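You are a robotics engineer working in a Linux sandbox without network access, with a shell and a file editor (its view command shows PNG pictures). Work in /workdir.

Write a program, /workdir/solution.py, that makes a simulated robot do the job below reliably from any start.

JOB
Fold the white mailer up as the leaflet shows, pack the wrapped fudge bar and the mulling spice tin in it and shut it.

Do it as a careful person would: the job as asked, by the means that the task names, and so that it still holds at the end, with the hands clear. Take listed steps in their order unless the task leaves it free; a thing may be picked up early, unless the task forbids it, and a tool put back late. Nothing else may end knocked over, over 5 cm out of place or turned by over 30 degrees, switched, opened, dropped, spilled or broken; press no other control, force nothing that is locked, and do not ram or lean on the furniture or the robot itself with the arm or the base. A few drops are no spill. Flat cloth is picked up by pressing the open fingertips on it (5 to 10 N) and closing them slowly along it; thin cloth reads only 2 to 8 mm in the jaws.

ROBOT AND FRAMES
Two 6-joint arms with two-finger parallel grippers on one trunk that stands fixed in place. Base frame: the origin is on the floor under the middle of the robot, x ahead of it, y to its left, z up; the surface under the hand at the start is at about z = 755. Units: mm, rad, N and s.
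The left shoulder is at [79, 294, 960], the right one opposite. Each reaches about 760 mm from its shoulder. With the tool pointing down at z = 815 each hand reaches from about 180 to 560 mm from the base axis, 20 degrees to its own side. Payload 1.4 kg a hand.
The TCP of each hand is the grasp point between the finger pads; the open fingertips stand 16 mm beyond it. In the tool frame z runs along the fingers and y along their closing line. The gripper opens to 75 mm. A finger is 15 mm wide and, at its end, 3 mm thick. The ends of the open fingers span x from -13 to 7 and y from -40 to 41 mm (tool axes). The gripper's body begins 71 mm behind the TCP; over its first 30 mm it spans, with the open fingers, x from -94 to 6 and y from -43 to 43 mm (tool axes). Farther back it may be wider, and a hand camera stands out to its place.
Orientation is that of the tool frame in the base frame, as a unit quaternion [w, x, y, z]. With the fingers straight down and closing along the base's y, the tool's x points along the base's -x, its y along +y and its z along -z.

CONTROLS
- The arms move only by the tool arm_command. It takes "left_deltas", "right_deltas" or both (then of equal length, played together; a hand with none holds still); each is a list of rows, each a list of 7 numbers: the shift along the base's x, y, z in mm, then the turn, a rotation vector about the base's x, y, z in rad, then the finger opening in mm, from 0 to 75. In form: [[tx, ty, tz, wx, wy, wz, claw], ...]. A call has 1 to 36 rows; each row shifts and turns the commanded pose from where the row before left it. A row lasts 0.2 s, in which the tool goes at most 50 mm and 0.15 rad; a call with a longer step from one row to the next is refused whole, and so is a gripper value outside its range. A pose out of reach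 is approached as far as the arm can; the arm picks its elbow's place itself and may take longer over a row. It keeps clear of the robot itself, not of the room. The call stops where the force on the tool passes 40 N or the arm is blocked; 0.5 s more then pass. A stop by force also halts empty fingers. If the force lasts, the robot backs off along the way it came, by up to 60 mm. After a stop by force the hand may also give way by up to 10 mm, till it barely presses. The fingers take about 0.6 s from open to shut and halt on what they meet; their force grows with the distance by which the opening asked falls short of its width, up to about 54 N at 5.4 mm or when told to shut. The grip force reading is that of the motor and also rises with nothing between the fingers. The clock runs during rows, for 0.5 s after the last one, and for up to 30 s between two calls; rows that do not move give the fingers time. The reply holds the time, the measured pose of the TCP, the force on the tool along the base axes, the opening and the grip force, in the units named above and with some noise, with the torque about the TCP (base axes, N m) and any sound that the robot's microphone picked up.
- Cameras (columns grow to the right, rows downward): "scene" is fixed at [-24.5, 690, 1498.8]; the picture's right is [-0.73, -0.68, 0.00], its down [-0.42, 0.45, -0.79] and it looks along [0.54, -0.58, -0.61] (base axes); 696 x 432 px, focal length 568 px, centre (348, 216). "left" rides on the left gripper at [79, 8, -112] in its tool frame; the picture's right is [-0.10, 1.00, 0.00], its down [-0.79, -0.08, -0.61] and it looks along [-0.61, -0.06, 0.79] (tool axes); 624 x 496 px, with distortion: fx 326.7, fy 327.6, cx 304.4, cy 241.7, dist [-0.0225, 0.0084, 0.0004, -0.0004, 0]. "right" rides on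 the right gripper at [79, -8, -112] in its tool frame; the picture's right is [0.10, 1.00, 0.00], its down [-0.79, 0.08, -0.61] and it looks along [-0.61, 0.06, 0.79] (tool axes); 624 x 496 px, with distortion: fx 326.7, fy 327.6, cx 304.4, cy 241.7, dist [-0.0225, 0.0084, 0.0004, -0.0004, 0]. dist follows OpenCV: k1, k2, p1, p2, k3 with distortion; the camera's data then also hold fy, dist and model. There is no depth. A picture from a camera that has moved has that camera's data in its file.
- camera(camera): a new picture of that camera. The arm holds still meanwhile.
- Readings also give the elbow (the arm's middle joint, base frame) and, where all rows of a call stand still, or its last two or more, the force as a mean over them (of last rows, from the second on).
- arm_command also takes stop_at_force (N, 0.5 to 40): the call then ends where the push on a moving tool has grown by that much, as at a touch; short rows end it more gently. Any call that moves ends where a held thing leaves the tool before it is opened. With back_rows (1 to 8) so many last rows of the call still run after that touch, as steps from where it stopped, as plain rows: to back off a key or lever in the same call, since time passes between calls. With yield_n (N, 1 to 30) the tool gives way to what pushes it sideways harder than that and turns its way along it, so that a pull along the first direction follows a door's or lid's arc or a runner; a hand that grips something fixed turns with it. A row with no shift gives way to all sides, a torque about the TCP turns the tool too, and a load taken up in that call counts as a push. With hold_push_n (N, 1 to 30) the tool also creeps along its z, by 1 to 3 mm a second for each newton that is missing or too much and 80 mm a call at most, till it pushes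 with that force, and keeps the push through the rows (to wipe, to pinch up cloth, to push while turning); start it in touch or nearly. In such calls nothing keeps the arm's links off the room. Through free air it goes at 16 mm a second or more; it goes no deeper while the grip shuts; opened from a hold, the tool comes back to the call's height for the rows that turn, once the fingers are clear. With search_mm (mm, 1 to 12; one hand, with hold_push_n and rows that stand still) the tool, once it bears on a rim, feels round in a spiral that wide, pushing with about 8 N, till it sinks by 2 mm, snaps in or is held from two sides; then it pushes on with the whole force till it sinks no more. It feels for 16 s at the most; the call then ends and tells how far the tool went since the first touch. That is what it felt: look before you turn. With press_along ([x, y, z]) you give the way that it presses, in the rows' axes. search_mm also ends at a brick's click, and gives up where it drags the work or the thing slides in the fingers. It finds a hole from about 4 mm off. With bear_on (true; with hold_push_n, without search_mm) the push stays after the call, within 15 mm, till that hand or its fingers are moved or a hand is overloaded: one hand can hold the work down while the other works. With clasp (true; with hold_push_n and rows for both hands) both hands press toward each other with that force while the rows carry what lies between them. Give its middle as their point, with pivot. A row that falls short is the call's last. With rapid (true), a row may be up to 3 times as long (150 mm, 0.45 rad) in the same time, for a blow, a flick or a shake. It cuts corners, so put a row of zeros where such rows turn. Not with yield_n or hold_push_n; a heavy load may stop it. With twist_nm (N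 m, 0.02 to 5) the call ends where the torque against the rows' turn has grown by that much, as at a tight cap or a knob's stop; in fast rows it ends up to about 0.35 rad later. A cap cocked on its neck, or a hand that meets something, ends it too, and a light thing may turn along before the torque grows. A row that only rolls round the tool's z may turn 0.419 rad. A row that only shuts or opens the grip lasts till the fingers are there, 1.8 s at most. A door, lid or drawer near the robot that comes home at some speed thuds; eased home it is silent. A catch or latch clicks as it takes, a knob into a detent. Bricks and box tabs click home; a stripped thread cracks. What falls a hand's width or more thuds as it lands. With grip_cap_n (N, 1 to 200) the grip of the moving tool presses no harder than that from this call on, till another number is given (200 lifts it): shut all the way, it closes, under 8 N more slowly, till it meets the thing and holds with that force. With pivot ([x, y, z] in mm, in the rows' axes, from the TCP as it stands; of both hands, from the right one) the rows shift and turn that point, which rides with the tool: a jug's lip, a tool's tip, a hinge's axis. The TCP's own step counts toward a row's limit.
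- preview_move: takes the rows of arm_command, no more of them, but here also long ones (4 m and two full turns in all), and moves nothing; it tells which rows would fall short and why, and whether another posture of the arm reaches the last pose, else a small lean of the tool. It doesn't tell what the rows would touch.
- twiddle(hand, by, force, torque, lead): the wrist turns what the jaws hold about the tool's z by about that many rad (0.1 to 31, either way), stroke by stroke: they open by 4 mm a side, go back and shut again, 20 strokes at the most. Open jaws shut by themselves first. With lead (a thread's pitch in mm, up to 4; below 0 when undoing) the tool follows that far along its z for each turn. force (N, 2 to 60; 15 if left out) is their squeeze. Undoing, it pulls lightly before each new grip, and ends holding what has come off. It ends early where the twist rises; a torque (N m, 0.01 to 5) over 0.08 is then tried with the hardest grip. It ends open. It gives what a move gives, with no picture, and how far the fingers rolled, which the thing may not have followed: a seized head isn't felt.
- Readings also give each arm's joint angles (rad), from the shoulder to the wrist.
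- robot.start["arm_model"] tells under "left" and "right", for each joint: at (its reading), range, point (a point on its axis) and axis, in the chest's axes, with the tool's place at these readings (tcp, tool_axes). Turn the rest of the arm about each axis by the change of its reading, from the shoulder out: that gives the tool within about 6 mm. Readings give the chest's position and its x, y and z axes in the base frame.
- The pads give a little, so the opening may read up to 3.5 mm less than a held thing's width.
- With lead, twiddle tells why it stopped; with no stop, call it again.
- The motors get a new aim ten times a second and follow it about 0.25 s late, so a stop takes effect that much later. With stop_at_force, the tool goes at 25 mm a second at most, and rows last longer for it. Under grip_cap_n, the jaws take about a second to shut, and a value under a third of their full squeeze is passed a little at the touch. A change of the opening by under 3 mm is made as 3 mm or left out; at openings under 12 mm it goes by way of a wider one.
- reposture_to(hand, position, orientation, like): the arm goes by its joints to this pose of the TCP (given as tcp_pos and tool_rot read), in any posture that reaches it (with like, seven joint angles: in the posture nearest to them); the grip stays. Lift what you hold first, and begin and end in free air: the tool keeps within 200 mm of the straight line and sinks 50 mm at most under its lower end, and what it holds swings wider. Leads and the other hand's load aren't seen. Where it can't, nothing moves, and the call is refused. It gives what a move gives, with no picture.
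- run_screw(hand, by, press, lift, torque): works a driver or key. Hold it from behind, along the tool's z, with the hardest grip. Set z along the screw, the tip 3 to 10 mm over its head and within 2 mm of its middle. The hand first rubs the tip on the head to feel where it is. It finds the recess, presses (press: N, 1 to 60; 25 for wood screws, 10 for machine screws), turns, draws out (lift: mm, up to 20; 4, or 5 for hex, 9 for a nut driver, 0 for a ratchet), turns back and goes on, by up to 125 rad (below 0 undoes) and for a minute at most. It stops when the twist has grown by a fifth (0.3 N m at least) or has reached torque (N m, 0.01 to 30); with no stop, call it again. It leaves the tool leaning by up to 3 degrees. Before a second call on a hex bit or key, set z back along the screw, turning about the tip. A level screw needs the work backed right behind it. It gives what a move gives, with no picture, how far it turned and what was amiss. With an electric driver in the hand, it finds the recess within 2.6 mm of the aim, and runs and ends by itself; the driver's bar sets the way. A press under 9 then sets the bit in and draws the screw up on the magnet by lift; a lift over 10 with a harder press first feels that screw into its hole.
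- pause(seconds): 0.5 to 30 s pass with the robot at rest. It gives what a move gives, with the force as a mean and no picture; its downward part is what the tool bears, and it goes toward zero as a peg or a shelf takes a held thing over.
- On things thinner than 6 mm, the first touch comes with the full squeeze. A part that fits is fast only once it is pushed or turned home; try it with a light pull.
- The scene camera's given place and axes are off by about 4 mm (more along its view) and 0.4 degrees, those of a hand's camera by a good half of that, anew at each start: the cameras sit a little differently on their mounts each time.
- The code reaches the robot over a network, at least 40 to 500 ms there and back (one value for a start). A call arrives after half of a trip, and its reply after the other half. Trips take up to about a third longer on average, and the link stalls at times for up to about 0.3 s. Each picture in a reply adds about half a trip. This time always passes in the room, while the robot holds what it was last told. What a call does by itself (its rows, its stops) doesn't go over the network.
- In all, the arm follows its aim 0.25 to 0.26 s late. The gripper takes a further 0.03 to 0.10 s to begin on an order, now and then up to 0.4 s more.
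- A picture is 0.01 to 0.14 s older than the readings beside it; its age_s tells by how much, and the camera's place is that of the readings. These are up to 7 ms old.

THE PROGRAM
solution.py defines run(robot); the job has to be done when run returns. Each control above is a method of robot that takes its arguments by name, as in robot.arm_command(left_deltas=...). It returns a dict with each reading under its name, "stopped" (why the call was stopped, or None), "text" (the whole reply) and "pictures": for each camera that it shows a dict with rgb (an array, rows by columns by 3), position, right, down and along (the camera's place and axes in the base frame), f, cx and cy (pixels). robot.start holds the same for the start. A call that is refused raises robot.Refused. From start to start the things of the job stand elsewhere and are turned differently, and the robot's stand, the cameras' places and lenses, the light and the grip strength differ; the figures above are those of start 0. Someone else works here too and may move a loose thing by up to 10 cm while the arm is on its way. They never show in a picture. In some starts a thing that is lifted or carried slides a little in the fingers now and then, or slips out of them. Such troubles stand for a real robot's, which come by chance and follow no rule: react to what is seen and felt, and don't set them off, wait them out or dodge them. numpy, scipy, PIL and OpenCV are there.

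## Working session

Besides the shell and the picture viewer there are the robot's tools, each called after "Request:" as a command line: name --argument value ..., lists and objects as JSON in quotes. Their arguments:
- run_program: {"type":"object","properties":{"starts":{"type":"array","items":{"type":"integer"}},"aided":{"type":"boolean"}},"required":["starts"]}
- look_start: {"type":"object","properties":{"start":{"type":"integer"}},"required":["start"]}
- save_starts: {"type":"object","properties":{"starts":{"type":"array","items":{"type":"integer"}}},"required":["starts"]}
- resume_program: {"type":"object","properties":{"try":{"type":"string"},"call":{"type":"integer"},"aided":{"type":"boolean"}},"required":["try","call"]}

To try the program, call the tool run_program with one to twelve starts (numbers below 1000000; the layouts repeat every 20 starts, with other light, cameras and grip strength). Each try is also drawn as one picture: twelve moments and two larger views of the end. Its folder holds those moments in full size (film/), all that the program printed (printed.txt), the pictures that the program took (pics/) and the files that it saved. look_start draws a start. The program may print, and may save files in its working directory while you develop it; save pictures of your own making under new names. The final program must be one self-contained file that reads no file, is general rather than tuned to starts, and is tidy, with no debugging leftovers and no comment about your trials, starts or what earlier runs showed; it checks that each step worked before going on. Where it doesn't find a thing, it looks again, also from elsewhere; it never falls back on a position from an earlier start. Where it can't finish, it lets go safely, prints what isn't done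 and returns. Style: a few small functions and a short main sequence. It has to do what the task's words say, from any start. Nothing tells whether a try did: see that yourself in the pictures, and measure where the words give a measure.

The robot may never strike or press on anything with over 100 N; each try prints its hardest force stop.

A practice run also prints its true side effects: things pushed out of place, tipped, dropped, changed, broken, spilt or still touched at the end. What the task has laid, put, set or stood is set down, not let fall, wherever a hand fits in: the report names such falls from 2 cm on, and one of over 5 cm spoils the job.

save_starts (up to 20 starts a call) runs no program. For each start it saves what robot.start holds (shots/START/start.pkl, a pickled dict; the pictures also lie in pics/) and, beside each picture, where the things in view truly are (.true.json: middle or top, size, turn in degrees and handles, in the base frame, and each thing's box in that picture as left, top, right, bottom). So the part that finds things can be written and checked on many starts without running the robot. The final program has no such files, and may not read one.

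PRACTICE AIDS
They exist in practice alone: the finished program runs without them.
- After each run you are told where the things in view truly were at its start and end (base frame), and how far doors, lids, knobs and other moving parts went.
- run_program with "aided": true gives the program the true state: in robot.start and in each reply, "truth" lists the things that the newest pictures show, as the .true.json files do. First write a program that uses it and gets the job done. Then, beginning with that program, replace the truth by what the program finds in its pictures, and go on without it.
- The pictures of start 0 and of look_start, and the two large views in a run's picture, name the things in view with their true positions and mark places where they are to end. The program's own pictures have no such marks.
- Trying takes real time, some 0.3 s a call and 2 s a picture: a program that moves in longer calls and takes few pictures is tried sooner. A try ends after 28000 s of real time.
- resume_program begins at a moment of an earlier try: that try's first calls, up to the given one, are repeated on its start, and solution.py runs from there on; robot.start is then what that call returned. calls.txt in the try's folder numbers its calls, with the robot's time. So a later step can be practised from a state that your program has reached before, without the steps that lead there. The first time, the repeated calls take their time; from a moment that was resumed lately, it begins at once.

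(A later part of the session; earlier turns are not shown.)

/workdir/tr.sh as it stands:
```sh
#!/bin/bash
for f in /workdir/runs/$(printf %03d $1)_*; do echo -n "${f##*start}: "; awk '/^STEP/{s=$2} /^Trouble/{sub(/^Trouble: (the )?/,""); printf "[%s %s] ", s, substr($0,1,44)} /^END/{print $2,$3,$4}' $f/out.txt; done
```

Request:
run_program --starts '[162,178,167,160,175,181,183,184,190,194]' --aided true

```text
start 162: the program ran to its end; ended at 861 s after 399 calls; force stops 3, the hardest at 40 N; side effects: none; picture: runs/070_start162/film.png
truly, at the start (base frame, mm): white mailer middle [275.0, -70.0, 756.0], turned -90.0 degrees; wrapped fudge bar middle [381.0, 311.0, 764.0], turned -159.0 degrees; white mailer inside top [279.0, -70.0, 758.0], turned -90.0 degrees; mulling spice tin middle [403.0, -379.0, 764.0], turned -94.0 degrees; white mailer right back ear middle [358.0, -179.0, 756.0], turned to 0.0 degrees (shut 90.0, open 0.0); white mailer right outer wall middle [275.0, -189.0, 756.0], turned to -0.0 degrees (shut 90.0, open 0.0); white mailer right wall top middle [275.0, -223.0, 756.0], turned to 0.0 degrees (shut 90.0, open 0.0); white mailer right inner wall middle [275.0, -256.0, 756.0], turned to 0.0 degrees (shut 90.0, open 0.0); white mailer right lid wing middle [443.0, -169.0, 756.0], turned to 0.0 degrees (shut 90.0, open 0.0); white mailer back wall middle [360.0, -70.0, 756.0], turned to -0.0 degrees (shut 90.0, open 0.0); white mailer right front ear middle [192.0, -179.0, 756.0], turned to -0.0 degrees (shut 90.0, open 0.0); white mailer lid middle [442.0, -70.0, 756.0], turned to -0.0 degrees (shut 90.0, open 0.0); white mailer front wall middle [191.0, -70.0, 756.0], turned to 0.0 degrees (shut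 90.0, open 0.0); white mailer tuck flap middle [522.0, -70.0, 756.0], turned to -0.0 degrees (shut 90.0, open 0.0); white mailer left back ear middle [358.0, 39.0, 756.0], turned to 0.0 degrees (shut 90.0, open 0.0); white mailer left lid wing middle [443.0, 29.0, 756.0], turned to 0.0 degrees (shut 90.0, open 0.0)
truly, at the end (base frame, mm): white mailer middle [373.0, -4.0, 756.0], turned -90.0 degrees; wrapped fudge bar middle [381.0, 311.0, 764.0], turned -159.0 degrees; white mailer inside top [377.0, -4.0, 758.0], turned -90.0 degrees; mulling spice tin middle [403.0, -379.0, 764.0], turned -94.0 degrees; white mailer left lid wing middle [432.0, 95.0, 870.0], turned to -0.8 degrees (shut 90.0, open 0.0); white mailer left wall top middle [374.0, 81.0, 818.0], turned to 81.5 degrees (shut 90.0, open 0.0); white mailer tuck flap middle [435.0, -5.0, 949.0], turned to -1.3 degrees (shut 90.0, open 0.0); white mailer right inner wall middle [373.0, -144.0, 824.0], turned to 28.2 degrees (shut 90.0, open 0.0); white mailer right lid wing middle [431.0, -104.0, 870.0], turned to -0.7 degrees (shut 90.0, open 0.0); white mailer left outer wall middle [374.0, 84.0, 787.0], turned to 89.6 degrees (shut 90.0, open 0.0); white mailer left inner wall middle [374.0, 77.0, 789.0], turned to 97.8 degrees (shut 90.0, open 0.0); white mailer lid middle [431.0, -5.0, 870.0], turned to -0.7 degrees (shut 90.0, open 0.0); white mailer left front ear middle [343.0, 81.0, 786.0], turned to 89.5 degrees (shut 90.0, open 0.0); white mailer left back ear middle [405.0, 81.0, 786.0], turned to 89.5 degrees (shut 90.0, open 0.0); white mailer right wall top middle [373.0, -146.0, 791.0], turned to 37.5 degrees (shut 90.0, open 0.0); white mailer right outer wall middle [373.0, -119.0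, 772.0], turned to 31.2 degrees (shut 90.0, open 0.0)
truly, parts that move: white mailer right back ear turns from 90 (shut) to 0 (open) degrees: 0 at the start, -29 to 160.1 on the way, 90.7 at the end; white mailer right outer wall turns from 90 (shut) to 0 (open) degrees: -0 at the start, -1.6 to 90.4 on the way, 31.2 at the end; white mailer right wall top turns from 90 (shut) to 0 (open) degrees: 0 at the start, -1.1 to 98.1 on the way, 37.5 at the end; white mailer right inner wall turns from 90 (shut) to 0 (open) degrees: 0 at the start, 0 to 111.3 on the way, 28.2 at the end; white mailer right lid wing turns from 90 (shut) to 0 (open) degrees: 0 at the start, -0.7 to 0.1 on the way, -0.7 at the end; white mailer back wall turns from 90 (shut) to 0 (open) degrees: -0 at the start, -0.1 to 148.6 on the way, 88.4 at the end; white mailer right front ear turns from 90 (shut) to 0 (open) degrees: -0 at the start, -27.8 to 154.5 on the way, 90.4 at the end; white mailer lid turns from 90 (shut) to 0 (open) degrees: -0 at the start, -1.7 to 5.5 on the way, -0.7 at the end
FAILED 11 lock the right side wall

start 178: the program ran to its end; ended at 932 s after 528 calls; force stops 0; side effects: none; picture: runs/070_start178/film.png
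truly, at the start (base frame, mm): white mailer middle [275.0, -70.0, 756.0], turned -90.0 degrees; wrapped fudge bar middle [369.0, 288.0, 764.0], turned 62.0 degrees; white mailer inside top [279.0, -70.0, 758.0], turned -90.0 degrees; mulling spice tin middle [405.0, -413.0, 764.0], turned -88.0 degrees; white mailer left outer wall middle [275.0, 49.0, 756.0], turned to -0.0 degrees (shut 90.0, open 0.0); white mailer left wall top middle [275.0, 83.0, 756.0], turned to 0.0 degrees (shut 90.0, open 0.0); white mailer left inner wall middle [275.0, 116.0, 756.0], turned to 0.0 degrees (shut 90.0, open 0.0); white mailer left front ear middle [192.0, 39.0, 756.0], turned to -0.0 degrees (shut 90.0, open 0.0); white mailer left back ear middle [358.0, 39.0, 756.0], turned to 0.0 degrees (shut 90.0, open 0.0); white mailer right outer wall middle [275.0, -189.0, 756.0], turned to -0.0 degrees (shut 90.0, open 0.0); white mailer front wall middle [191.0, -70.0, 756.0], turned to 0.0 degrees (shut 90.0, open 0.0); white mailer right wall top middle [275.0, -223.0, 756.0], turned to 0.0 degrees (shut 90.0, open 0.0); white mailer back wall middle [360.0, -70.0, 756.0], turned to -0.0 degrees (shut 90.0, open 0.0); white mailer right back ear middle [358.0, -179.0, 756.0], turned to 0.0 degrees (shut 90.0, open 0.0); white mailer right inner wall middle [275.0, -256.0, 756.0], turned to 0.0 degrees (shut 90.0, open 0.0); white mailer right front ear middle [192.0, -179.0, 756.0], turned to -0.0 degrees (shut 90.0, open 0.0)
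truly, at the end (base frame, mm): white mailer middle [388.0, -5.0, 756.0], turned -91.0 degrees; white mailer left wall top middle [390.0, 80.0, 818.0], turned to 81.1 degrees (shut 90.0, open 0.0); white mailer right wall top middle [386.0, -91.0, 818.0], turned to 81.0 degrees (shut 90.0, open 0.0); white mailer left lid wing middle [391.0, 71.0, 793.0], turned to 92.3 degrees (shut 90.0, open 0.0); white mailer left outer wall middle [390.0, 83.0, 787.0], turned to 89.6 degrees (shut 90.0, open 0.0); white mailer left inner wall middle [390.0, 76.0, 789.0], turned to 98.2 degrees (shut 90.0, open 0.0); white mailer right lid wing middle [387.0, -82.0, 793.0], turned to 92.1 degrees (shut 90.0, open 0.0); white mailer right outer wall middle [386.0, -94.0, 787.0], turned to 89.6 degrees (shut 90.0, open 0.0); white mailer right inner wall middle [386.0, -87.0, 789.0], turned to 98.3 degrees (shut 90.0, open 0.0); white mailer lid middle [388.0, -5.0, 815.0], turned to 91.1 degrees (shut 90.0, open 0.0); white mailer tuck flap middle [337.0, -4.0, 786.0], turned to 88.5 degrees (shut 90.0, open 0.0); white mailer front wall middle [334.0, -4.0, 787.0], turned to 89.2 degrees (shut 90.0, open 0.0); white mailer back wall middle [441.0, -7.0, 787.0], turned to 91.2 degrees (shut 90.0, open 0.0); leaflet middle [687.0, 162.0, 888.0], turned -89.0 degrees
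truly, parts that move: white mailer left outer wall turns from 90 (shut) to 0 (open) degrees: -0 at the start, -0.1 to 90.4 on the way, 89.6 at the end; white mailer left wall top turns from 90 (shut) to 0 (open) degrees: 0 at the start, -0.1 to 94.3 on the way, 81.1 at the end; white mailer left inner wall turns from 90 (shut) to 0 (open) degrees: 0 at the start, 0 to 110.7 on the way, 98.2 at the end; white mailer left front ear turns from 90 (shut) to 0 (open) degrees: -0 at the start, -26.2 to 156.8 on the way, 89.5 at the end; white mailer left back ear turns from 90 (shut) to 0 (open) degrees: 0 at the start, -31.7 to 158.3 on the way, 89.5 at the end; white mailer right outer wall turns from 90 (shut) to 0 (open) degrees: -0 at the start, -2.6 to 90.4 on the way, 89.6 at the end; white mailer front wall turns from 90 (shut) to 0 (open) degrees: 0 at the start, 0 to 147.6 on the way, 89.2 at the end; white mailer right wall top turns from 90 (shut) to 0 (open) degrees: 0 at the start, -0.7 to 88.9 on the way, 81 at the end
all done

start 167: the program ran to its end; ended at 971 s after 521 calls; force stops 0; side effects: none; picture: runs/070_start167/film.png
truly, at the start (base frame, mm): white mailer middle [375.0, -20.0, 756.0], turned -90.0 degrees; wrapped fudge bar middle [521.0, 329.0, 764.0], turned 1.0 degrees; white mailer inside top [379.0, -20.0, 758.0], turned -90.0 degrees; mulling spice tin middle [544.0, -294.0, 764.0], turned 88.0 degrees; white mailer right front ear middle [292.0, -129.0, 756.0], turned to -0.0 degrees (shut 90.0, open 0.0); white mailer left front ear middle [292.0, 89.0, 756.0], turned to -0.0 degrees (shut 90.0, open 0.0); white mailer right outer wall middle [375.0, -139.0, 756.0], turned to -0.0 degrees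 (shut 90.0, open 0.0); white mailer left wall top middle [375.0, 133.0, 756.0], turned to 0.0 degrees (shut 90.0, open 0.0); white mailer left inner wall middle [375.0, 166.0, 756.0], turned to 0.0 degrees (shut 90.0, open 0.0); white mailer right wall top middle [375.0, -173.0, 756.0], turned to 0.0 degrees (shut 90.0, open 0.0); white mailer left outer wall middle [375.0, 99.0, 756.0], turned to -0.0 degrees (shut 90.0, open 0.0); white mailer front wall middle [291.0, -20.0, 756.0], turned to 0.0 degrees (shut 90.0, open 0.0); white mailer right inner wall middle [375.0, -206.0, 756.0], turned to 0.0 degrees (shut 90.0, open 0.0); white mailer right back ear middle [458.0, -129.0, 756.0], turned to 0.0 degrees (shut 90.0, open 0.0); white mailer left back ear middle [458.0, 89.0, 756.0], turned to 0.0 degrees (shut 90.0, open 0.0); white mailer back wall middle [460.0, -20.0, 756.0], turned to -0.0 degrees (shut 90.0, open 0.0)
truly, at the end (base frame, mm): white mailer middle [376.0, -1.0, 756.0], turned -90.0 degrees; white mailer left wall top middle [377.0, 84.0, 818.0], turned to 81.8 degrees (shut 90.0, open 0.0); white mailer right wall top middle [375.0, -87.0, 818.0], turned to 81.3 degrees (shut 90.0, open 0.0); white mailer left lid wing middle [377.0, 75.0, 793.0], turned to 91.8 degrees (shut 90.0, open 0.0); white mailer left outer wall middle [377.0, 87.0, 787.0], turned to 89.6 degrees (shut 90.0, open 0.0); white mailer left inner wall middle [377.0, 80.0, 788.0], turned to 97.4 degrees (shut 90.0, open 0.0); white mailer right lid wing middle [376.0, -77.0, 793.0], turned to 92.2 degrees (shut 90.0, open 0.0); white mailer right outer wall middle [375.0, -90.0, 787.0], turned to 89.6 degrees (shut 90.0, open 0.0); white mailer right inner wall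 middle [375.0, -83.0, 789.0], turned to 98.0 degrees (shut 90.0, open 0.0); white mailer lid middle [376.0, -1.0, 815.0], turned to 91.2 degrees (shut 90.0, open 0.0); white mailer tuck flap middle [324.0, -1.0, 786.0], turned to 88.4 degrees (shut 90.0, open 0.0); white mailer front wall middle [321.0, -1.0, 787.0], turned to 89.2 degrees (shut 90.0, open 0.0); white mailer back wall middle [429.0, -2.0, 787.0], turned to 91.2 degrees (shut 90.0, open 0.0); leaflet middle [775.0, 206.0, 888.0], turned -90.0 degrees
truly, parts that move: white mailer right front ear turns from 90 (shut) to 0 (open) degrees: -0 at the start, -36 to 158.2 on the way, 89.8 at the end; white mailer left front ear turns from 90 (shut) to 0 (open) degrees: -0 at the start, -36 to 153.1 on the way, 89.5 at the end; white mailer right outer wall turns from 90 (shut) to 0 (open) degrees: -0 at the start, -0.1 to 90.4 on the way, 89.6 at the end; white mailer left wall top turns from 90 (shut) to 0 (open) degrees: 0 at the start, -0.2 to 92.6 on the way, 81.8 at the end; white mailer left inner wall turns from 90 (shut) to 0 (open) degrees: 0 at the start, 0 to 111.3 on the way, 97.4 at the end; white mailer right wall top turns from 90 (shut) to 0 (open) degrees: 0 at the start, -1 to 93.5 on the way, 81.3 at the end; white mailer left outer wall turns from 90 (shut) to 0 (open) degrees: -0 at the start, -0.1 to 90 on the way, 89.6 at the end; white mailer front wall turns from 90 (shut) to 0 (open) degrees: 0 at the start, 0 to 150.7 on the way, 89.2 at the end
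all done

start 160: the program ran to its end; ended at 1105 s after 509 calls; force stops 1, the hardest at 40 N; side effects: none; picture: runs/070_start160/film.png
truly, at the start (base frame, mm): white mailer middle [425.0, 80.0, 756.0], turned -90.0 degrees; wrapped fudge bar middle [578.0, 449.0, 764.0], turned -136.0 degrees; white mailer inside top [429.0, 80.0, 758.0], turned -90.0 degrees; mulling spice tin middle [589.0, -283.0, 764.0], turned -66.0 degrees; white mailer left front ear middle [342.0, 189.0, 756.0], turned to -0.0 degrees (shut 90.0, open 0.0); white mailer left wall top middle [425.0, 233.0, 756.0], turned to 0.0 degrees (shut 90.0, open 0.0); white mailer left outer wall middle [425.0, 199.0, 756.0], turned to -0.0 degrees (shut 90.0, open 0.0); white mailer left inner wall middle [425.0, 266.0, 756.0], turned to 0.0 degrees (shut 90.0, open 0.0); white mailer front wall middle [341.0, 80.0, 756.0], turned to 0.0 degrees (shut 90.0, open 0.0); white mailer left back ear middle [508.0, 189.0, 756.0], turned to 0.0 degrees (shut 90.0, open 0.0); white mailer back wall middle [510.0, 80.0, 756.0], turned to -0.0 degrees (shut 90.0, open 0.0); white mailer right front ear middle [342.0, -29.0, 756.0], turned to -0.0 degrees (shut 90.0, open 0.0); white mailer left lid wing middle [593.0, 179.0, 756.0], turned to 0.0 degrees (shut 90.0, open 0.0); white mailer right outer wall middle [425.0, -39.0, 756.0], turned to -0.0 degrees (shut 90.0, open 0.0); white mailer lid middle [592.0, 80.0, 756.0], turned to -0.0 degrees (shut 90.0, open 0.0); white mailer right back ear middle [508.0, -29.0, 756.0], turned to 0.0 degrees (shut 90.0, open 0.0)
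truly, at the end (base frame, mm): white mailer middle [386.0, -1.0, 756.0], turned -90.0 degrees; white mailer left wall top middle [386.0, 84.0, 818.0], turned to 81.0 degrees (shut 90.0, open 0.0); white mailer right wall top middle [386.0, -87.0, 818.0], turned to 82.4 degrees (shut 90.0, open 0.0); white mailer left lid wing middle [387.0, 75.0, 793.0], turned to 91.3 degrees (shut 90.0, open 0.0); white mailer right lid wing middle [387.0, -78.0, 793.0], turned to 90.6 degrees (shut 90.0, open 0.0); white mailer left outer wall middle [386.0, 87.0, 787.0], turned to 89.6 degrees (shut 90.0, open 0.0); white mailer right outer wall middle [386.0, -90.0, 787.0], turned to 89.6 degrees (shut 90.0, open 0.0); white mailer left inner wall middle [386.0, 80.0, 789.0], turned to 98.2 degrees (shut 90.0, open 0.0); white mailer right inner wall middle [386.0, -83.0, 788.0], turned to 96.8 degrees (shut 90.0, open 0.0); white mailer lid middle [386.0, -1.0, 816.0], turned to 91.0 degrees (shut 90.0, open 0.0); white mailer tuck flap middle [335.0, -1.0, 787.0], turned to 88.6 degrees (shut 90.0, open 0.0); white mailer front wall middle [332.0, -1.0, 787.0], turned to 89.2 degrees (shut 90.0, open 0.0); white mailer back wall middle [439.0, -1.0, 787.0], turned to 91.2 degrees (shut 90.0, open 0.0)
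truly, parts that move: white mailer left front ear turns from 90 (shut) to 0 (open) degrees: -0 at the start, -27.8 to 158.7 on the way, 89.5 at the end; white mailer left wall top turns from 90 (shut) to 0 (open) degrees: 0 at the start, -0.1 to 92.3 on the way, 81 at the end; white mailer left outer wall turns from 90 (shut) to 0 (open) degrees: -0 at the start, -0.1 to 90.4 on the way, 89.6 at the end; white mailer left inner wall turns from 90 (shut) to 0 (open) degrees: 0 at the start, 0 to 111.1 on the way, 98.2 at the end; white mailer front wall turns from 90 (shut) to 0 (open) degrees: 0 at the start, 0 to 148.6 on the way, 89.2 at the end; white mailer left back ear turns from 90 (shut) to 0 (open) degrees: 0 at the start, -36.7 to 157.5 on the way, 89.5 at the end; white mailer back wall turns from 90 (shut) to 0 (open) degrees: -0 at the start, -0.2 to 150.6 on the way, 91.2 at the end; white mailer right front ear turns from 90 (shut) to 0 (open) degrees: -0 at the start, -27.8 to 158.5 on the way, 89.6 at the end
all done

start 175: the program ran to its end; ended at 962 s after 492 calls; force stops 0; side effects: none; picture: runs/070_start175/film.png
truly, at the start (base frame, mm): white mailer middle [275.0, 80.0, 756.0], turned -90.0 degrees; wrapped fudge bar middle [384.0, 406.0, 764.0], turned -44.0 degrees; white mailer inside top [279.0, 80.0, 758.0], turned -90.0 degrees; mulling spice tin middle [430.0, -225.0, 764.0], turned 97.0 degrees; white mailer left inner wall middle [275.0, 266.0, 756.0], turned to 0.0 degrees (shut 90.0, open 0.0); white mailer right wall top middle [275.0, -73.0, 756.0], turned to 0.0 degrees (shut 90.0, open 0.0); white mailer right outer wall middle [275.0, -39.0, 756.0], turned to -0.0 degrees (shut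 90.0, open 0.0); white mailer left wall top middle [275.0, 233.0, 756.0], turned to 0.0 degrees (shut 90.0, open 0.0); white mailer right inner wall middle [275.0, -106.0, 756.0], turned to 0.0 degrees (shut 90.0, open 0.0); white mailer left outer wall middle [275.0, 199.0, 756.0], turned to -0.0 degrees (shut 90.0, open 0.0); white mailer right back ear middle [358.0, -29.0, 756.0], turned to 0.0 degrees (shut 90.0, open 0.0); white mailer right front ear middle [192.0, -29.0, 756.0], turned to -0.0 degrees (shut 90.0, open 0.0); white mailer left back ear middle [358.0, 189.0, 756.0], turned to 0.0 degrees (shut 90.0, open 0.0); white mailer left front ear middle [192.0, 189.0, 756.0], turned to -0.0 degrees (shut 90.0, open 0.0); white mailer left lid wing middle [443.0, 179.0, 756.0], turned to 0.0 degrees (shut 90.0, open 0.0); white mailer back wall middle [360.0, 80.0, 756.0], turned to -0.0 degrees (shut 90.0, open 0.0)
truly, at the end (base frame, mm): white mailer middle [389.0, 5.0, 756.0], turned -89.0 degrees; white mailer right wall top middle [391.0, -80.0, 818.0], turned to 84.6 degrees (shut 90.0, open 0.0); white mailer left wall top middle [388.0, 91.0, 818.0], turned to 82.6 degrees (shut 90.0, open 0.0); white mailer right lid wing middle [391.0, -71.0, 793.0], turned to 90.1 degrees (shut 90.0, open 0.0); white mailer right outer wall middle [391.0, -83.0, 787.0], turned to 89.6 degrees (shut 90.0, open 0.0); white mailer left lid wing middle [389.0, 82.0, 793.0], turned to 91.6 degrees (shut 90.0, open 0.0); white mailer right inner wall middle [390.0, -76.0, 788.0], turned to 94.7 degrees (shut 90.0, open 0.0); white mailer left outer wall middle [388.0, 94.0, 787.0], turned to 89.6 degrees (shut 90.0, open 0.0); white mailer left inner wall middle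 [388.0, 87.0, 788.0], turned to 96.6 degrees (shut 90.0, open 0.0); white mailer lid middle [390.0, 5.0, 815.0], turned to 91.2 degrees (shut 90.0, open 0.0); white mailer tuck flap middle [338.0, 5.0, 786.0], turned to 88.3 degrees (shut 90.0, open 0.0); white mailer front wall middle [335.0, 5.0, 787.0], turned to 89.2 degrees (shut 90.0, open 0.0); white mailer back wall middle [443.0, 6.0, 787.0], turned to 91.2 degrees (shut 90.0, open 0.0); leaflet middle [665.0, 306.0, 888.0], turned -88.0 degrees
truly, parts that move: white mailer left inner wall turns from 90 (shut) to 0 (open) degrees: 0 at the start, 0 to 104.5 on the way, 96.6 at the end; white mailer right wall top turns from 90 (shut) to 0 (open) degrees: 0 at the start, -0.8 to 96.3 on the way, 84.6 at the end; white mailer right outer wall turns from 90 (shut) to 0 (open) degrees: -0 at the start, -1.5 to 90.4 on the way, 89.6 at the end; white mailer left wall top turns from 90 (shut) to 0 (open) degrees: 0 at the start, -0.2 to 93.1 on the way, 82.6 at the end; white mailer right inner wall turns from 90 (shut) to 0 (open) degrees: 0 at the start, 0 to 106.5 on the way, 94.7 at the end; white mailer left outer wall turns from 90 (shut) to 0 (open) degrees: -0 at the start, -0.1 to 90.3 on the way, 89.6 at the end; white mailer right back ear turns from 90 (shut) to 0 (open) degrees: 0 at the start, -32.2 to 161 on the way, 90 at the end; white mailer right front ear turns from 90 (shut) to 0 (open) degrees: -0 at the start, -31 to 149.8 on the way, 89.5 at the end
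all done

start 181: the program ran to its end; ended at 901 s after 495 calls; force stops 0; side effects: none; picture: runs/070_start181/film.png
truly, at the start (base frame, mm): white mailer middle [325.0, 80.0, 756.0], turned -90.0 degrees; wrapped fudge bar middle [493.0, 380.0, 764.0], turned 13.0 degrees; white mailer inside top [329.0, 80.0, 758.0], turned -90.0 degrees; mulling spice tin middle [490.0, -304.0, 764.0], turned -168.0 degrees; white mailer right inner wall middle [325.0, -106.0, 756.0], turned to 0.0 degrees (shut 90.0, open 0.0); white mailer right wall top middle [325.0, -73.0, 756.0], turned to 0.0 degrees (shut 90.0, open 0.0); white mailer right outer wall middle [325.0, -39.0, 756.0], turned to -0.0 degrees (shut 90.0, open 0.0); white mailer right front ear middle [242.0, -29.0, 756.0], turned to -0.0 degrees (shut 90.0, open 0.0); white mailer right back ear middle [408.0, -29.0, 756.0], turned to 0.0 degrees (shut 90.0, open 0.0); white mailer front wall middle [241.0, 80.0, 756.0], turned to 0.0 degrees (shut 90.0, open 0.0); white mailer right lid wing middle [493.0, -19.0, 756.0], turned to 0.0 degrees (shut 90.0, open 0.0); white mailer back wall middle [410.0, 80.0, 756.0], turned to -0.0 degrees (shut 90.0, open 0.0); white mailer left inner wall middle [325.0, 266.0, 756.0], turned to 0.0 degrees (shut 90.0, open 0.0); white mailer lid middle [492.0, 80.0, 756.0], turned to -0.0 degrees (shut 90.0, open 0.0); white mailer left wall top middle [325.0, 233.0, 756.0], turned to 0.0 degrees (shut 90.0, open 0.0); white mailer left front ear middle [242.0, 189.0, 756.0], turned to -0.0 degrees (shut 90.0, open 0.0)
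truly, at the end (base frame, mm): white mailer middle [381.0, 1.0, 756.0], turned -90.0 degrees; white mailer left wall top middle [381.0, 86.0, 818.0], turned to 81.7 degrees (shut 90.0, open 0.0); white mailer right wall top middle [380.0, -84.0, 818.0], turned to 81.1 degrees (shut 90.0, open 0.0); white mailer left lid wing middle [382.0, 77.0, 793.0], turned to 92.3 degrees (shut 90.0, open 0.0); white mailer left outer wall middle [381.0, 90.0, 787.0], turned to 89.6 degrees (shut 90.0, open 0.0); white mailer left inner wall middle [381.0, 82.0, 789.0], turned to 97.6 degrees (shut 90.0, open 0.0); white mailer right lid wing middle [381.0, -76.0, 793.0], turned to 89.0 degrees (shut 90.0, open 0.0); white mailer right outer wall middle [380.0, -87.0, 787.0], turned to 89.6 degrees (shut 90.0, open 0.0); white mailer right inner wall middle [380.0, -80.0, 789.0], turned to 98.2 degrees (shut 90.0, open 0.0); white mailer lid middle [381.0, 1.0, 815.0], turned to 91.1 degrees (shut 90.0, open 0.0); white mailer tuck flap middle [329.0, 1.0, 786.0], turned to 88.5 degrees (shut 90.0, open 0.0); white mailer front wall middle [326.0, 1.0, 787.0], turned to 89.2 degrees (shut 90.0, open 0.0); white mailer back wall middle [434.0, 1.0, 787.0], turned to 91.2 degrees (shut 90.0, open 0.0); leaflet middle [731.0, 309.0, 888.0], turned -90.0 degrees
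truly, parts that move: white mailer right inner wall turns from 90 (shut) to 0 (open) degrees: 0 at the start, 0 to 111.2 on the way, 98.2 at the end; white mailer right wall top turns from 90 (shut) to 0 (open) degrees: 0 at the start, -0.8 to 85.5 on the way, 81.1 at the end; white mailer right outer wall turns from 90 (shut) to 0 (open) degrees: -0 at the start, -1.5 to 90.4 on the way, 89.6 at the end; white mailer right front ear turns from 90 (shut) to 0 (open) degrees: -0 at the start, -28.3 to 156.4 on the way, 89.6 at the end; white mailer right back ear turns from 90 (shut) to 0 (open) degrees: 0 at the start, -33.8 to 158.1 on the way, 89.5 at the end; white mailer front wall turns from 90 (shut) to 0 (open) degrees: 0 at the start, 0 to 148.7 on the way, 89.2 at the end; white mailer right lid wing turns from 90 (shut) to 0 (open) degrees: 0 at the start, -0.9 to 152.6 on the way, 89 at the end; white mailer back wall turns from 90 (shut) to 0 (open) degrees: -0 at the start, -0.2 to 149.8 on the way, 91.2 at the end
all done

start 183: the program ran to its end; ended at 861 s after 479 calls; force stops 0; side effects: none; picture: runs/070_start183/film.png
truly, at the start (base frame, mm): white mailer middle [325.0, -70.0, 756.0], turned -90.0 degrees; wrapped fudge bar middle [454.0, 312.0, 764.0], turned -7.0 degrees; white mailer inside top [329.0, -70.0, 758.0], turned -90.0 degrees; mulling spice tin middle [457.0, -337.0, 764.0], turned -98.0 degrees; white mailer right inner wall middle [325.0, -256.0, 756.0], turned to 0.0 degrees (shut 90.0, open 0.0); white mailer right wall top middle [325.0, -223.0, 756.0], turned to 0.0 degrees (shut 90.0, open 0.0); white mailer right outer wall middle [325.0, -189.0, 756.0], turned to -0.0 degrees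 (shut 90.0, open 0.0); white mailer right back ear middle [408.0, -179.0, 756.0], turned to 0.0 degrees (shut 90.0, open 0.0); white mailer right front ear middle [242.0, -179.0, 756.0], turned to -0.0 degrees (shut 90.0, open 0.0); white mailer right lid wing middle [493.0, -169.0, 756.0], turned to 0.0 degrees (shut 90.0, open 0.0); white mailer back wall middle [410.0, -70.0, 756.0], turned to -0.0 degrees (shut 90.0, open 0.0); white mailer front wall middle [241.0, -70.0, 756.0], turned to 0.0 degrees (shut 90.0, open 0.0); white mailer lid middle [492.0, -70.0, 756.0], turned to -0.0 degrees (shut 90.0, open 0.0); white mailer tuck flap middle [572.0, -70.0, 756.0], turned to -0.0 degrees (shut 90.0, open 0.0); white mailer left back ear middle [408.0, 39.0, 756.0], turned to 0.0 degrees (shut 90.0, open 0.0); white mailer left outer wall middle [325.0, 49.0, 756.0], turned to -0.0 degrees (shut 90.0, open 0.0)
truly, at the end (base frame, mm): white mailer middle [385.0, -7.0, 756.0], turned -91.0 degrees; white mailer right wall top middle [383.0, -92.0, 818.0], turned to 81.6 degrees (shut 90.0, open 0.0); white mailer left wall top middle [387.0, 78.0, 818.0], turned to 81.5 degrees (shut 90.0, open 0.0); white mailer right lid wing middle [384.0, -83.0, 793.0], turned to 92.2 degrees (shut 90.0, open 0.0); white mailer right outer wall middle [383.0, -95.0, 787.0], turned to 89.6 degrees (shut 90.0, open 0.0); white mailer right inner wall middle [383.0, -88.0, 789.0], turned to 97.6 degrees (shut 90.0, open 0.0); white mailer left lid wing middle [388.0, 69.0, 793.0], turned to 91.6 degrees (shut 90.0, open 0.0); white mailer left outer wall middle [388.0, 82.0, 787.0], turned to 89.6 degrees (shut 90.0, open 0.0); white mailer left inner wall middle [387.0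, 74.0, 789.0], turned to 97.8 degrees (shut 90.0, open 0.0); white mailer lid middle [386.0, -7.0, 815.0], turned to 91.1 degrees (shut 90.0, open 0.0); white mailer tuck flap middle [334.0, -6.0, 786.0], turned to 88.5 degrees (shut 90.0, open 0.0); white mailer front wall middle [331.0, -6.0, 787.0], turned to 89.2 degrees (shut 90.0, open 0.0); white mailer back wall middle [439.0, -8.0, 787.0], turned to 91.2 degrees (shut 90.0, open 0.0); leaflet middle [740.0, 150.0, 888.0], turned -90.0 degrees
truly, parts that move: white mailer right inner wall turns from 90 (shut) to 0 (open) degrees: 0 at the start, 0 to 104.8 on the way, 97.6 at the end; white mailer right wall top turns from 90 (shut) to 0 (open) degrees: 0 at the start, -0.8 to 92.2 on the way, 81.6 at the end; white mailer right outer wall turns from 90 (shut) to 0 (open) degrees: -0 at the start, -1.5 to 90.4 on the way, 89.6 at the end; white mailer right back ear turns from 90 (shut) to 0 (open) degrees: 0 at the start, -32.1 to 159.4 on the way, 89.5 at the end; white mailer right front ear turns from 90 (shut) to 0 (open) degrees: -0 at the start, -27.8 to 157.6 on the way, 89.7 at the end; white mailer right lid wing turns from 90 (shut) to 0 (open) degrees: 0 at the start, -1.5 to 161.3 on the way, 92.2 at the end; white mailer back wall turns from 90 (shut) to 0 (open) degrees: -0 at the start, -0.1 to 149.4 on the way, 91.2 at the end; white mailer front wall turns from 90 (shut) to 0 (open) degrees: 0 at the start, 0 to 148.6 on the way, 89.2 at the end
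all done

start 184: the program ran to its end; ended at 953 s after 482 calls; force stops 0; side effects: none; picture: runs/070_start184/film.png
truly, at the start (base frame, mm): white mailer middle [375.0, -20.0, 756.0], turned -90.0 degrees; wrapped fudge bar middle [534.0, 345.0, 764.0], turned 122.0 degrees; white mailer inside top [379.0, -20.0, 758.0], turned -90.0 degrees; mulling spice tin middle [528.0, -298.0, 764.0], turned -95.0 degrees; white mailer right front ear middle [292.0, -129.0, 756.0], turned to -0.0 degrees (shut 90.0, open 0.0); white mailer left front ear middle [292.0, 89.0, 756.0], turned to -0.0 degrees (shut 90.0, open 0.0); white mailer right outer wall middle [375.0, -139.0, 756.0], turned to -0.0 degrees (shut 90.0, open 0.0); white mailer left wall top middle [375.0, 133.0, 756.0], turned to 0.0 degrees (shut 90.0, open 0.0); white mailer left inner wall middle [375.0, 166.0, 756.0], turned to 0.0 degrees (shut 90.0, open 0.0); white mailer right wall top middle [375.0, -173.0, 756.0], turned to 0.0 degrees (shut 90.0, open 0.0); white mailer left outer wall middle [375.0, 99.0, 756.0], turned to -0.0 degrees (shut 90.0, open 0.0); white mailer front wall middle [291.0, -20.0, 756.0], turned to 0.0 degrees (shut 90.0, open 0.0); white mailer right inner wall middle [375.0, -206.0, 756.0], turned to 0.0 degrees (shut 90.0, open 0.0); white mailer right back ear middle [458.0, -129.0, 756.0], turned to 0.0 degrees (shut 90.0, open 0.0); white mailer left back ear middle [458.0, 89.0, 756.0], turned to 0.0 degrees (shut 90.0, open 0.0); white mailer back wall middle [460.0, -20.0, 756.0], turned to -0.0 degrees (shut 90.0, open 0.0)
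truly, at the end (base frame, mm): white mailer middle [378.0, -3.0, 756.0], turned -90.0 degrees; white mailer left wall top middle [379.0, 82.0, 818.0], turned to 81.8 degrees (shut 90.0, open 0.0); white mailer right wall top middle [378.0, -88.0, 818.0], turned to 81.5 degrees (shut 90.0, open 0.0); white mailer left lid wing middle [380.0, 73.0, 793.0], turned to 91.9 degrees (shut 90.0, open 0.0); white mailer left outer wall middle [379.0, 86.0, 787.0], turned to 89.6 degrees (shut 90.0, open 0.0); white mailer left inner wall middle [379.0, 79.0, 788.0], turned to 97.5 degrees (shut 90.0, open 0.0); white mailer right lid wing middle [379.0, -79.0, 793.0], turned to 91.3 degrees (shut 90.0, open 0.0); white mailer right outer wall middle [378.0, -91.0, 787.0], turned to 89.6 degrees (shut 90.0, open 0.0); white mailer right inner wall middle [378.0, -84.0, 789.0], turned to 97.7 degrees (shut 90.0, open 0.0); white mailer lid middle [379.0, -3.0, 815.0], turned to 91.2 degrees (shut 90.0, open 0.0); white mailer tuck flap middle [327.0, -3.0, 786.0], turned to 88.4 degrees (shut 90.0, open 0.0); white mailer front wall middle [324.0, -3.0, 787.0], turned to 89.2 degrees (shut 90.0, open 0.0); white mailer back wall middle [432.0, -3.0, 787.0], turned to 91.2 degrees (shut 90.0, open 0.0); leaflet middle [777.0, 219.0, 888.0], turned -92.0 degrees
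truly, parts that move: white mailer right front ear turns from 90 (shut) to 0 (open) degrees: -0 at the start, -27.8 to 154.3 on the way, 89.5 at the end; white mailer left front ear turns from 90 (shut) to 0 (open) degrees: -0 at the start, -27.8 to 156.8 on the way, 89.5 at the end; white mailer right outer wall turns from 90 (shut) to 0 (open) degrees: -0 at the start, -1.6 to 90.4 on the way, 89.6 at the end; white mailer left wall top turns from 90 (shut) to 0 (open) degrees: 0 at the start, -0.2 to 97.2 on the way, 81.8 at the end; white mailer left inner wall turns from 90 (shut) to 0 (open) degrees: 0 at the start, 0 to 111.8 on the way, 97.5 at the end; white mailer right wall top turns from 90 (shut) to 0 (open) degrees: 0 at the start, -1.1 to 98.1 on the way, 81.5 at the end; white mailer left outer wall turns from 90 (shut) to 0 (open) degrees: -0 at the start, -0.1 to 90.4 on the way, 89.6 at the end; white mailer front wall turns from 90 (shut) to 0 (open) degrees: 0 at the start, 0 to 148.5 on the way, 89.2 at the end
all done

start 190: the program ran to its end; ended at 902 s after 477 calls; force stops 0; side effects: none; picture: runs/070_start190/film.png
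truly, at the start (base frame, mm): white mailer middle [425.0, 130.0, 756.0], turned -90.0 degrees; wrapped fudge bar middle [585.0, 492.0, 764.0], turned 151.0 degrees; white mailer inside top [429.0, 130.0, 758.0], turned -90.0 degrees; mulling spice tin middle [558.0, -237.0, 764.0], turned -100.0 degrees; white mailer left inner wall middle [425.0, 316.0, 756.0], turned to 0.0 degrees (shut 90.0, open 0.0); white mailer left front ear middle [342.0, 239.0, 756.0], turned to -0.0 degrees (shut 90.0, open 0.0); white mailer left wall top middle [425.0, 283.0, 756.0], turned to 0.0 degrees (shut 90.0, open 0.0); white mailer left outer wall middle [425.0, 249.0, 756.0], turned to -0.0 degrees (shut 90.0, open 0.0); white mailer right inner wall middle [425.0, -56.0, 756.0], turned to 0.0 degrees (shut 90.0, open 0.0); white mailer left back ear middle [508.0, 239.0, 756.0], turned to 0.0 degrees (shut 90.0, open 0.0); white mailer front wall middle [341.0, 130.0, 756.0], turned to 0.0 degrees (shut 90.0, open 0.0)
truly, at the end (base frame, mm): white mailer middle [381.0, -3.0, 756.0], turned -91.0 degrees; white mailer left wall top middle [382.0, 82.0, 818.0], turned to 83.1 degrees (shut 90.0, open 0.0); white mailer right wall top middle [380.0, -88.0, 818.0], turned to 82.2 degrees (shut 90.0, open 0.0); white mailer left lid wing middle [383.0, 73.0, 793.0], turned to 93.1 degrees (shut 90.0, open 0.0); white mailer left outer wall middle [382.0, 86.0, 787.0], turned to 89.6 degrees (shut 90.0, open 0.0); white mailer left inner wall middle [382.0, 78.0, 788.0], turned to 96.1 degrees (shut 90.0, open 0.0); white mailer right lid wing middle [381.0, -79.0, 793.0], turned to 92.6 degrees (shut 90.0, open 0.0); white mailer right outer wall middle [380.0, -92.0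, 787.0], turned to 89.6 degrees (shut 90.0, open 0.0); white mailer right inner wall middle [380.0, -84.0, 788.0], turned to 97.0 degrees (shut 90.0, open 0.0); white mailer lid middle [381.0, -3.0, 815.0], turned to 91.3 degrees (shut 90.0, open 0.0); white mailer tuck flap middle [329.0, -2.0, 786.0], turned to 88.3 degrees (shut 90.0, open 0.0); white mailer front wall middle [326.0, -2.0, 787.0], turned to 89.3 degrees (shut 90.0, open 0.0); white mailer back wall middle [434.0, -4.0, 787.0], turned to 91.2 degrees (shut 90.0, open 0.0)
truly, parts that move: white mailer left inner wall turns from 90 (shut) to 0 (open) degrees: 0 at the start, -0.1 to 108.9 on the way, 96.1 at the end; white mailer left front ear turns from 90 (shut) to 0 (open) degrees: -0 at the start, -28 to 153.8 on the way, 89.5 at the end; white mailer left wall top turns from 90 (shut) to 0 (open) degrees: 0 at the start, -0.2 to 97.7 on the way, 83.1 at the end; white mailer left outer wall turns from 90 (shut) to 0 (open) degrees: -0 at the start, -0.1 to 90.4 on the way, 89.6 at the end; white mailer right inner wall turns from 90 (shut) to 0 (open) degrees: 0 at the start, 0 to 111.4 on the way, 97 at the end; white mailer left back ear turns from 90 (shut) to 0 (open) degrees: 0 at the start, -34.5 to 157 on the way, 89.5 at the end; white mailer front wall turns from 90 (shut) to 0 (open) degrees: 0 at the start, 0 to 148.7 on the way, 89.3 at the end; white mailer right wall top turns from 90 (shut) to 0 (open) degrees: 0 at the start, -1 to 98.3 on the way, 82.2 at the end
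all done

start 194: the program ran to its end; ended at 1079 s after 511 calls; force stops 0; side effects: none; picture: runs/070_start194/film.png
truly, at the start (base frame, mm): white mailer middle [425.0, 130.0, 756.0], turned -90.0 degrees; wrapped fudge bar middle [508.0, 504.0, 764.0], turned -93.0 degrees; white mailer inside top [429.0, 130.0, 758.0], turned -90.0 degrees; mulling spice tin middle [576.0, -229.0, 764.0], turned -88.0 degrees; white mailer left front ear middle [342.0, 239.0, 756.0], turned to -0.0 degrees (shut 90.0, open 0.0); white mailer left outer wall middle [425.0, 249.0, 756.0], turned to -0.0 degrees (shut 90.0, open 0.0); white mailer left wall top middle [425.0, 283.0, 756.0], turned to 0.0 degrees (shut 90.0, open 0.0); white mailer left inner wall middle [425.0, 316.0, 756.0], turned to 0.0 degrees (shut 90.0, open 0.0); white mailer front wall middle [341.0, 130.0, 756.0], turned to 0.0 degrees (shut 90.0, open 0.0); white mailer left back ear middle [508.0, 239.0, 756.0], turned to 0.0 degrees (shut 90.0, open 0.0); white mailer right front ear middle [342.0, 21.0, 756.0], turned to -0.0 degrees (shut 90.0, open 0.0); white mailer back wall middle [510.0, 130.0, 756.0], turned to -0.0 degrees (shut 90.0, open 0.0); white mailer right outer wall middle [425.0, 11.0, 756.0], turned to -0.0 degrees (shut 90.0, open 0.0); white mailer left lid wing middle [593.0, 229.0, 756.0], turned to 0.0 degrees (shut 90.0, open 0.0); white mailer right wall top middle [425.0, -23.0, 756.0], turned to 0.0 degrees (shut 90.0, open 0.0); white mailer right back ear middle [508.0, 21.0, 756.0], turned to 0.0 degrees (shut 90.0, open 0.0)
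truly, at the end (base frame, mm): white mailer middle [384.0, 4.0, 756.0], turned -90.0 degrees; white mailer left wall top middle [384.0, 89.0, 818.0], turned to 80.8 degrees (shut 90.0, open 0.0); white mailer right wall top middle [383.0, -81.0, 818.0], turned to 83.8 degrees (shut 90.0, open 0.0); white mailer left lid wing middle [385.0, 80.0, 793.0], turned to 91.3 degrees (shut 90.0, open 0.0); white mailer left outer wall middle [384.0, 92.0, 787.0], turned to 89.6 degrees (shut 90.0, open 0.0); white mailer left inner wall middle [384.0, 85.0, 789.0], turned to 98.5 degrees (shut 90.0, open 0.0); white mailer right lid wing middle [384.0, -72.0, 793.0], turned to 92.7 degrees (shut 90.0, open 0.0); white mailer right outer wall middle [383.0, -85.0, 787.0], turned to 89.6 degrees (shut 90.0, open 0.0); white mailer right inner wall middle [383.0, -78.0, 788.0], turned to 95.5 degrees (shut 90.0, open 0.0); white mailer lid middle [384.0, 4.0, 815.0], turned to 91.1 degrees (shut 90.0, open 0.0); white mailer tuck flap middle [332.0, 4.0, 786.0], turned to 88.5 degrees (shut 90.0, open 0.0); white mailer front wall middle [329.0, 4.0, 787.0], turned to 89.2 degrees (shut 90.0, open 0.0); white mailer back wall middle [437.0, 3.0, 787.0], turned to 91.2 degrees (shut 90.0, open 0.0)
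truly, parts that move: white mailer left front ear turns from 90 (shut) to 0 (open) degrees: -0 at the start, -28.5 to 152.7 on the way, 89.5 at the end; white mailer left outer wall turns from 90 (shut) to 0 (open) degrees: -0 at the start, -0.1 to 90.3 on the way, 89.6 at the end; white mailer left wall top turns from 90 (shut) to 0 (open) degrees: 0 at the start, -0.3 to 96.3 on the way, 80.8 at the end; white mailer left inner wall turns from 90 (shut) to 0 (open) degrees: 0 at the start, 0 to 111.6 on the way, 98.5 at the end; white mailer front wall turns from 90 (shut) to 0 (open) degrees: 0 at the start, 0 to 148.8 on the way, 89.2 at the end; white mailer left back ear turns from 90 (shut) to 0 (open) degrees: 0 at the start, -35.5 to 161.8 on the way, 89.5 at the end; white mailer right front ear turns from 90 (shut) to 0 (open) degrees: -0 at the start, -28.5 to 155.8 on the way, 89.6 at the end; white mailer back wall turns from 90 (shut) to 0 (open) degrees: -0 at the start, -0.2 to 150.2 on the way, 91.2 at the end
all done
```

```bash
cd /workdir; ./tr.sh 70 2>&1 | head -80; grep STOP runs/070_start162/out.txt | head
```

```text
160: [10 stopped in row 4 (left hand): the force on t] all done 509
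162: [10 stopped in row 3 (left hand): the force on t] [11 stopped in row 7 (left hand): the force on t] [11 right side wall does not lock] [11 right side wall does not lock] [11 stopped in row 4 (right hand): the force on ] FAILED 11 lock
167: [12 fudge bar has slipped] all done 521
175: all done 492
178: [12 fudge bar has slipped] all done 528
181: [4 front wall does not stand] all done 495
183: all done 479
184: all done 482
190: all done 477
194: [4 front wall stays flat] all done 511
  STOP 249 roll_side:1134 stopped in row 3 (left hand): the force on the tool passed its limit at 40 N (the readings
  STOP 273 seat_tabs:1148 stopped in row 5 (left hand): the held thing left the tool; the commanded pose is now the 
  STOP 303 seat_tabs:1150 stopped in row 7 (left hand): the force on the tool passed its limit at 40 N (the readings
  STOP 327 seat_tabs:1154 stopped in row 7 (right hand): the held thing left the tool; the commanded pose is now the
  STOP 332 seat_tabs:1154 stopped in row 8 (right hand): the held thing left the tool; the commanded pose is now the
  STOP 345 holding_front:863 stopped in row 11 (right hand): the held thing left the tool; the commanded pose is now th
  STOP 393 roll_side:1134 stopped in row 4 (right hand): the force on the tool passed its limit at 40 N (the reading
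```

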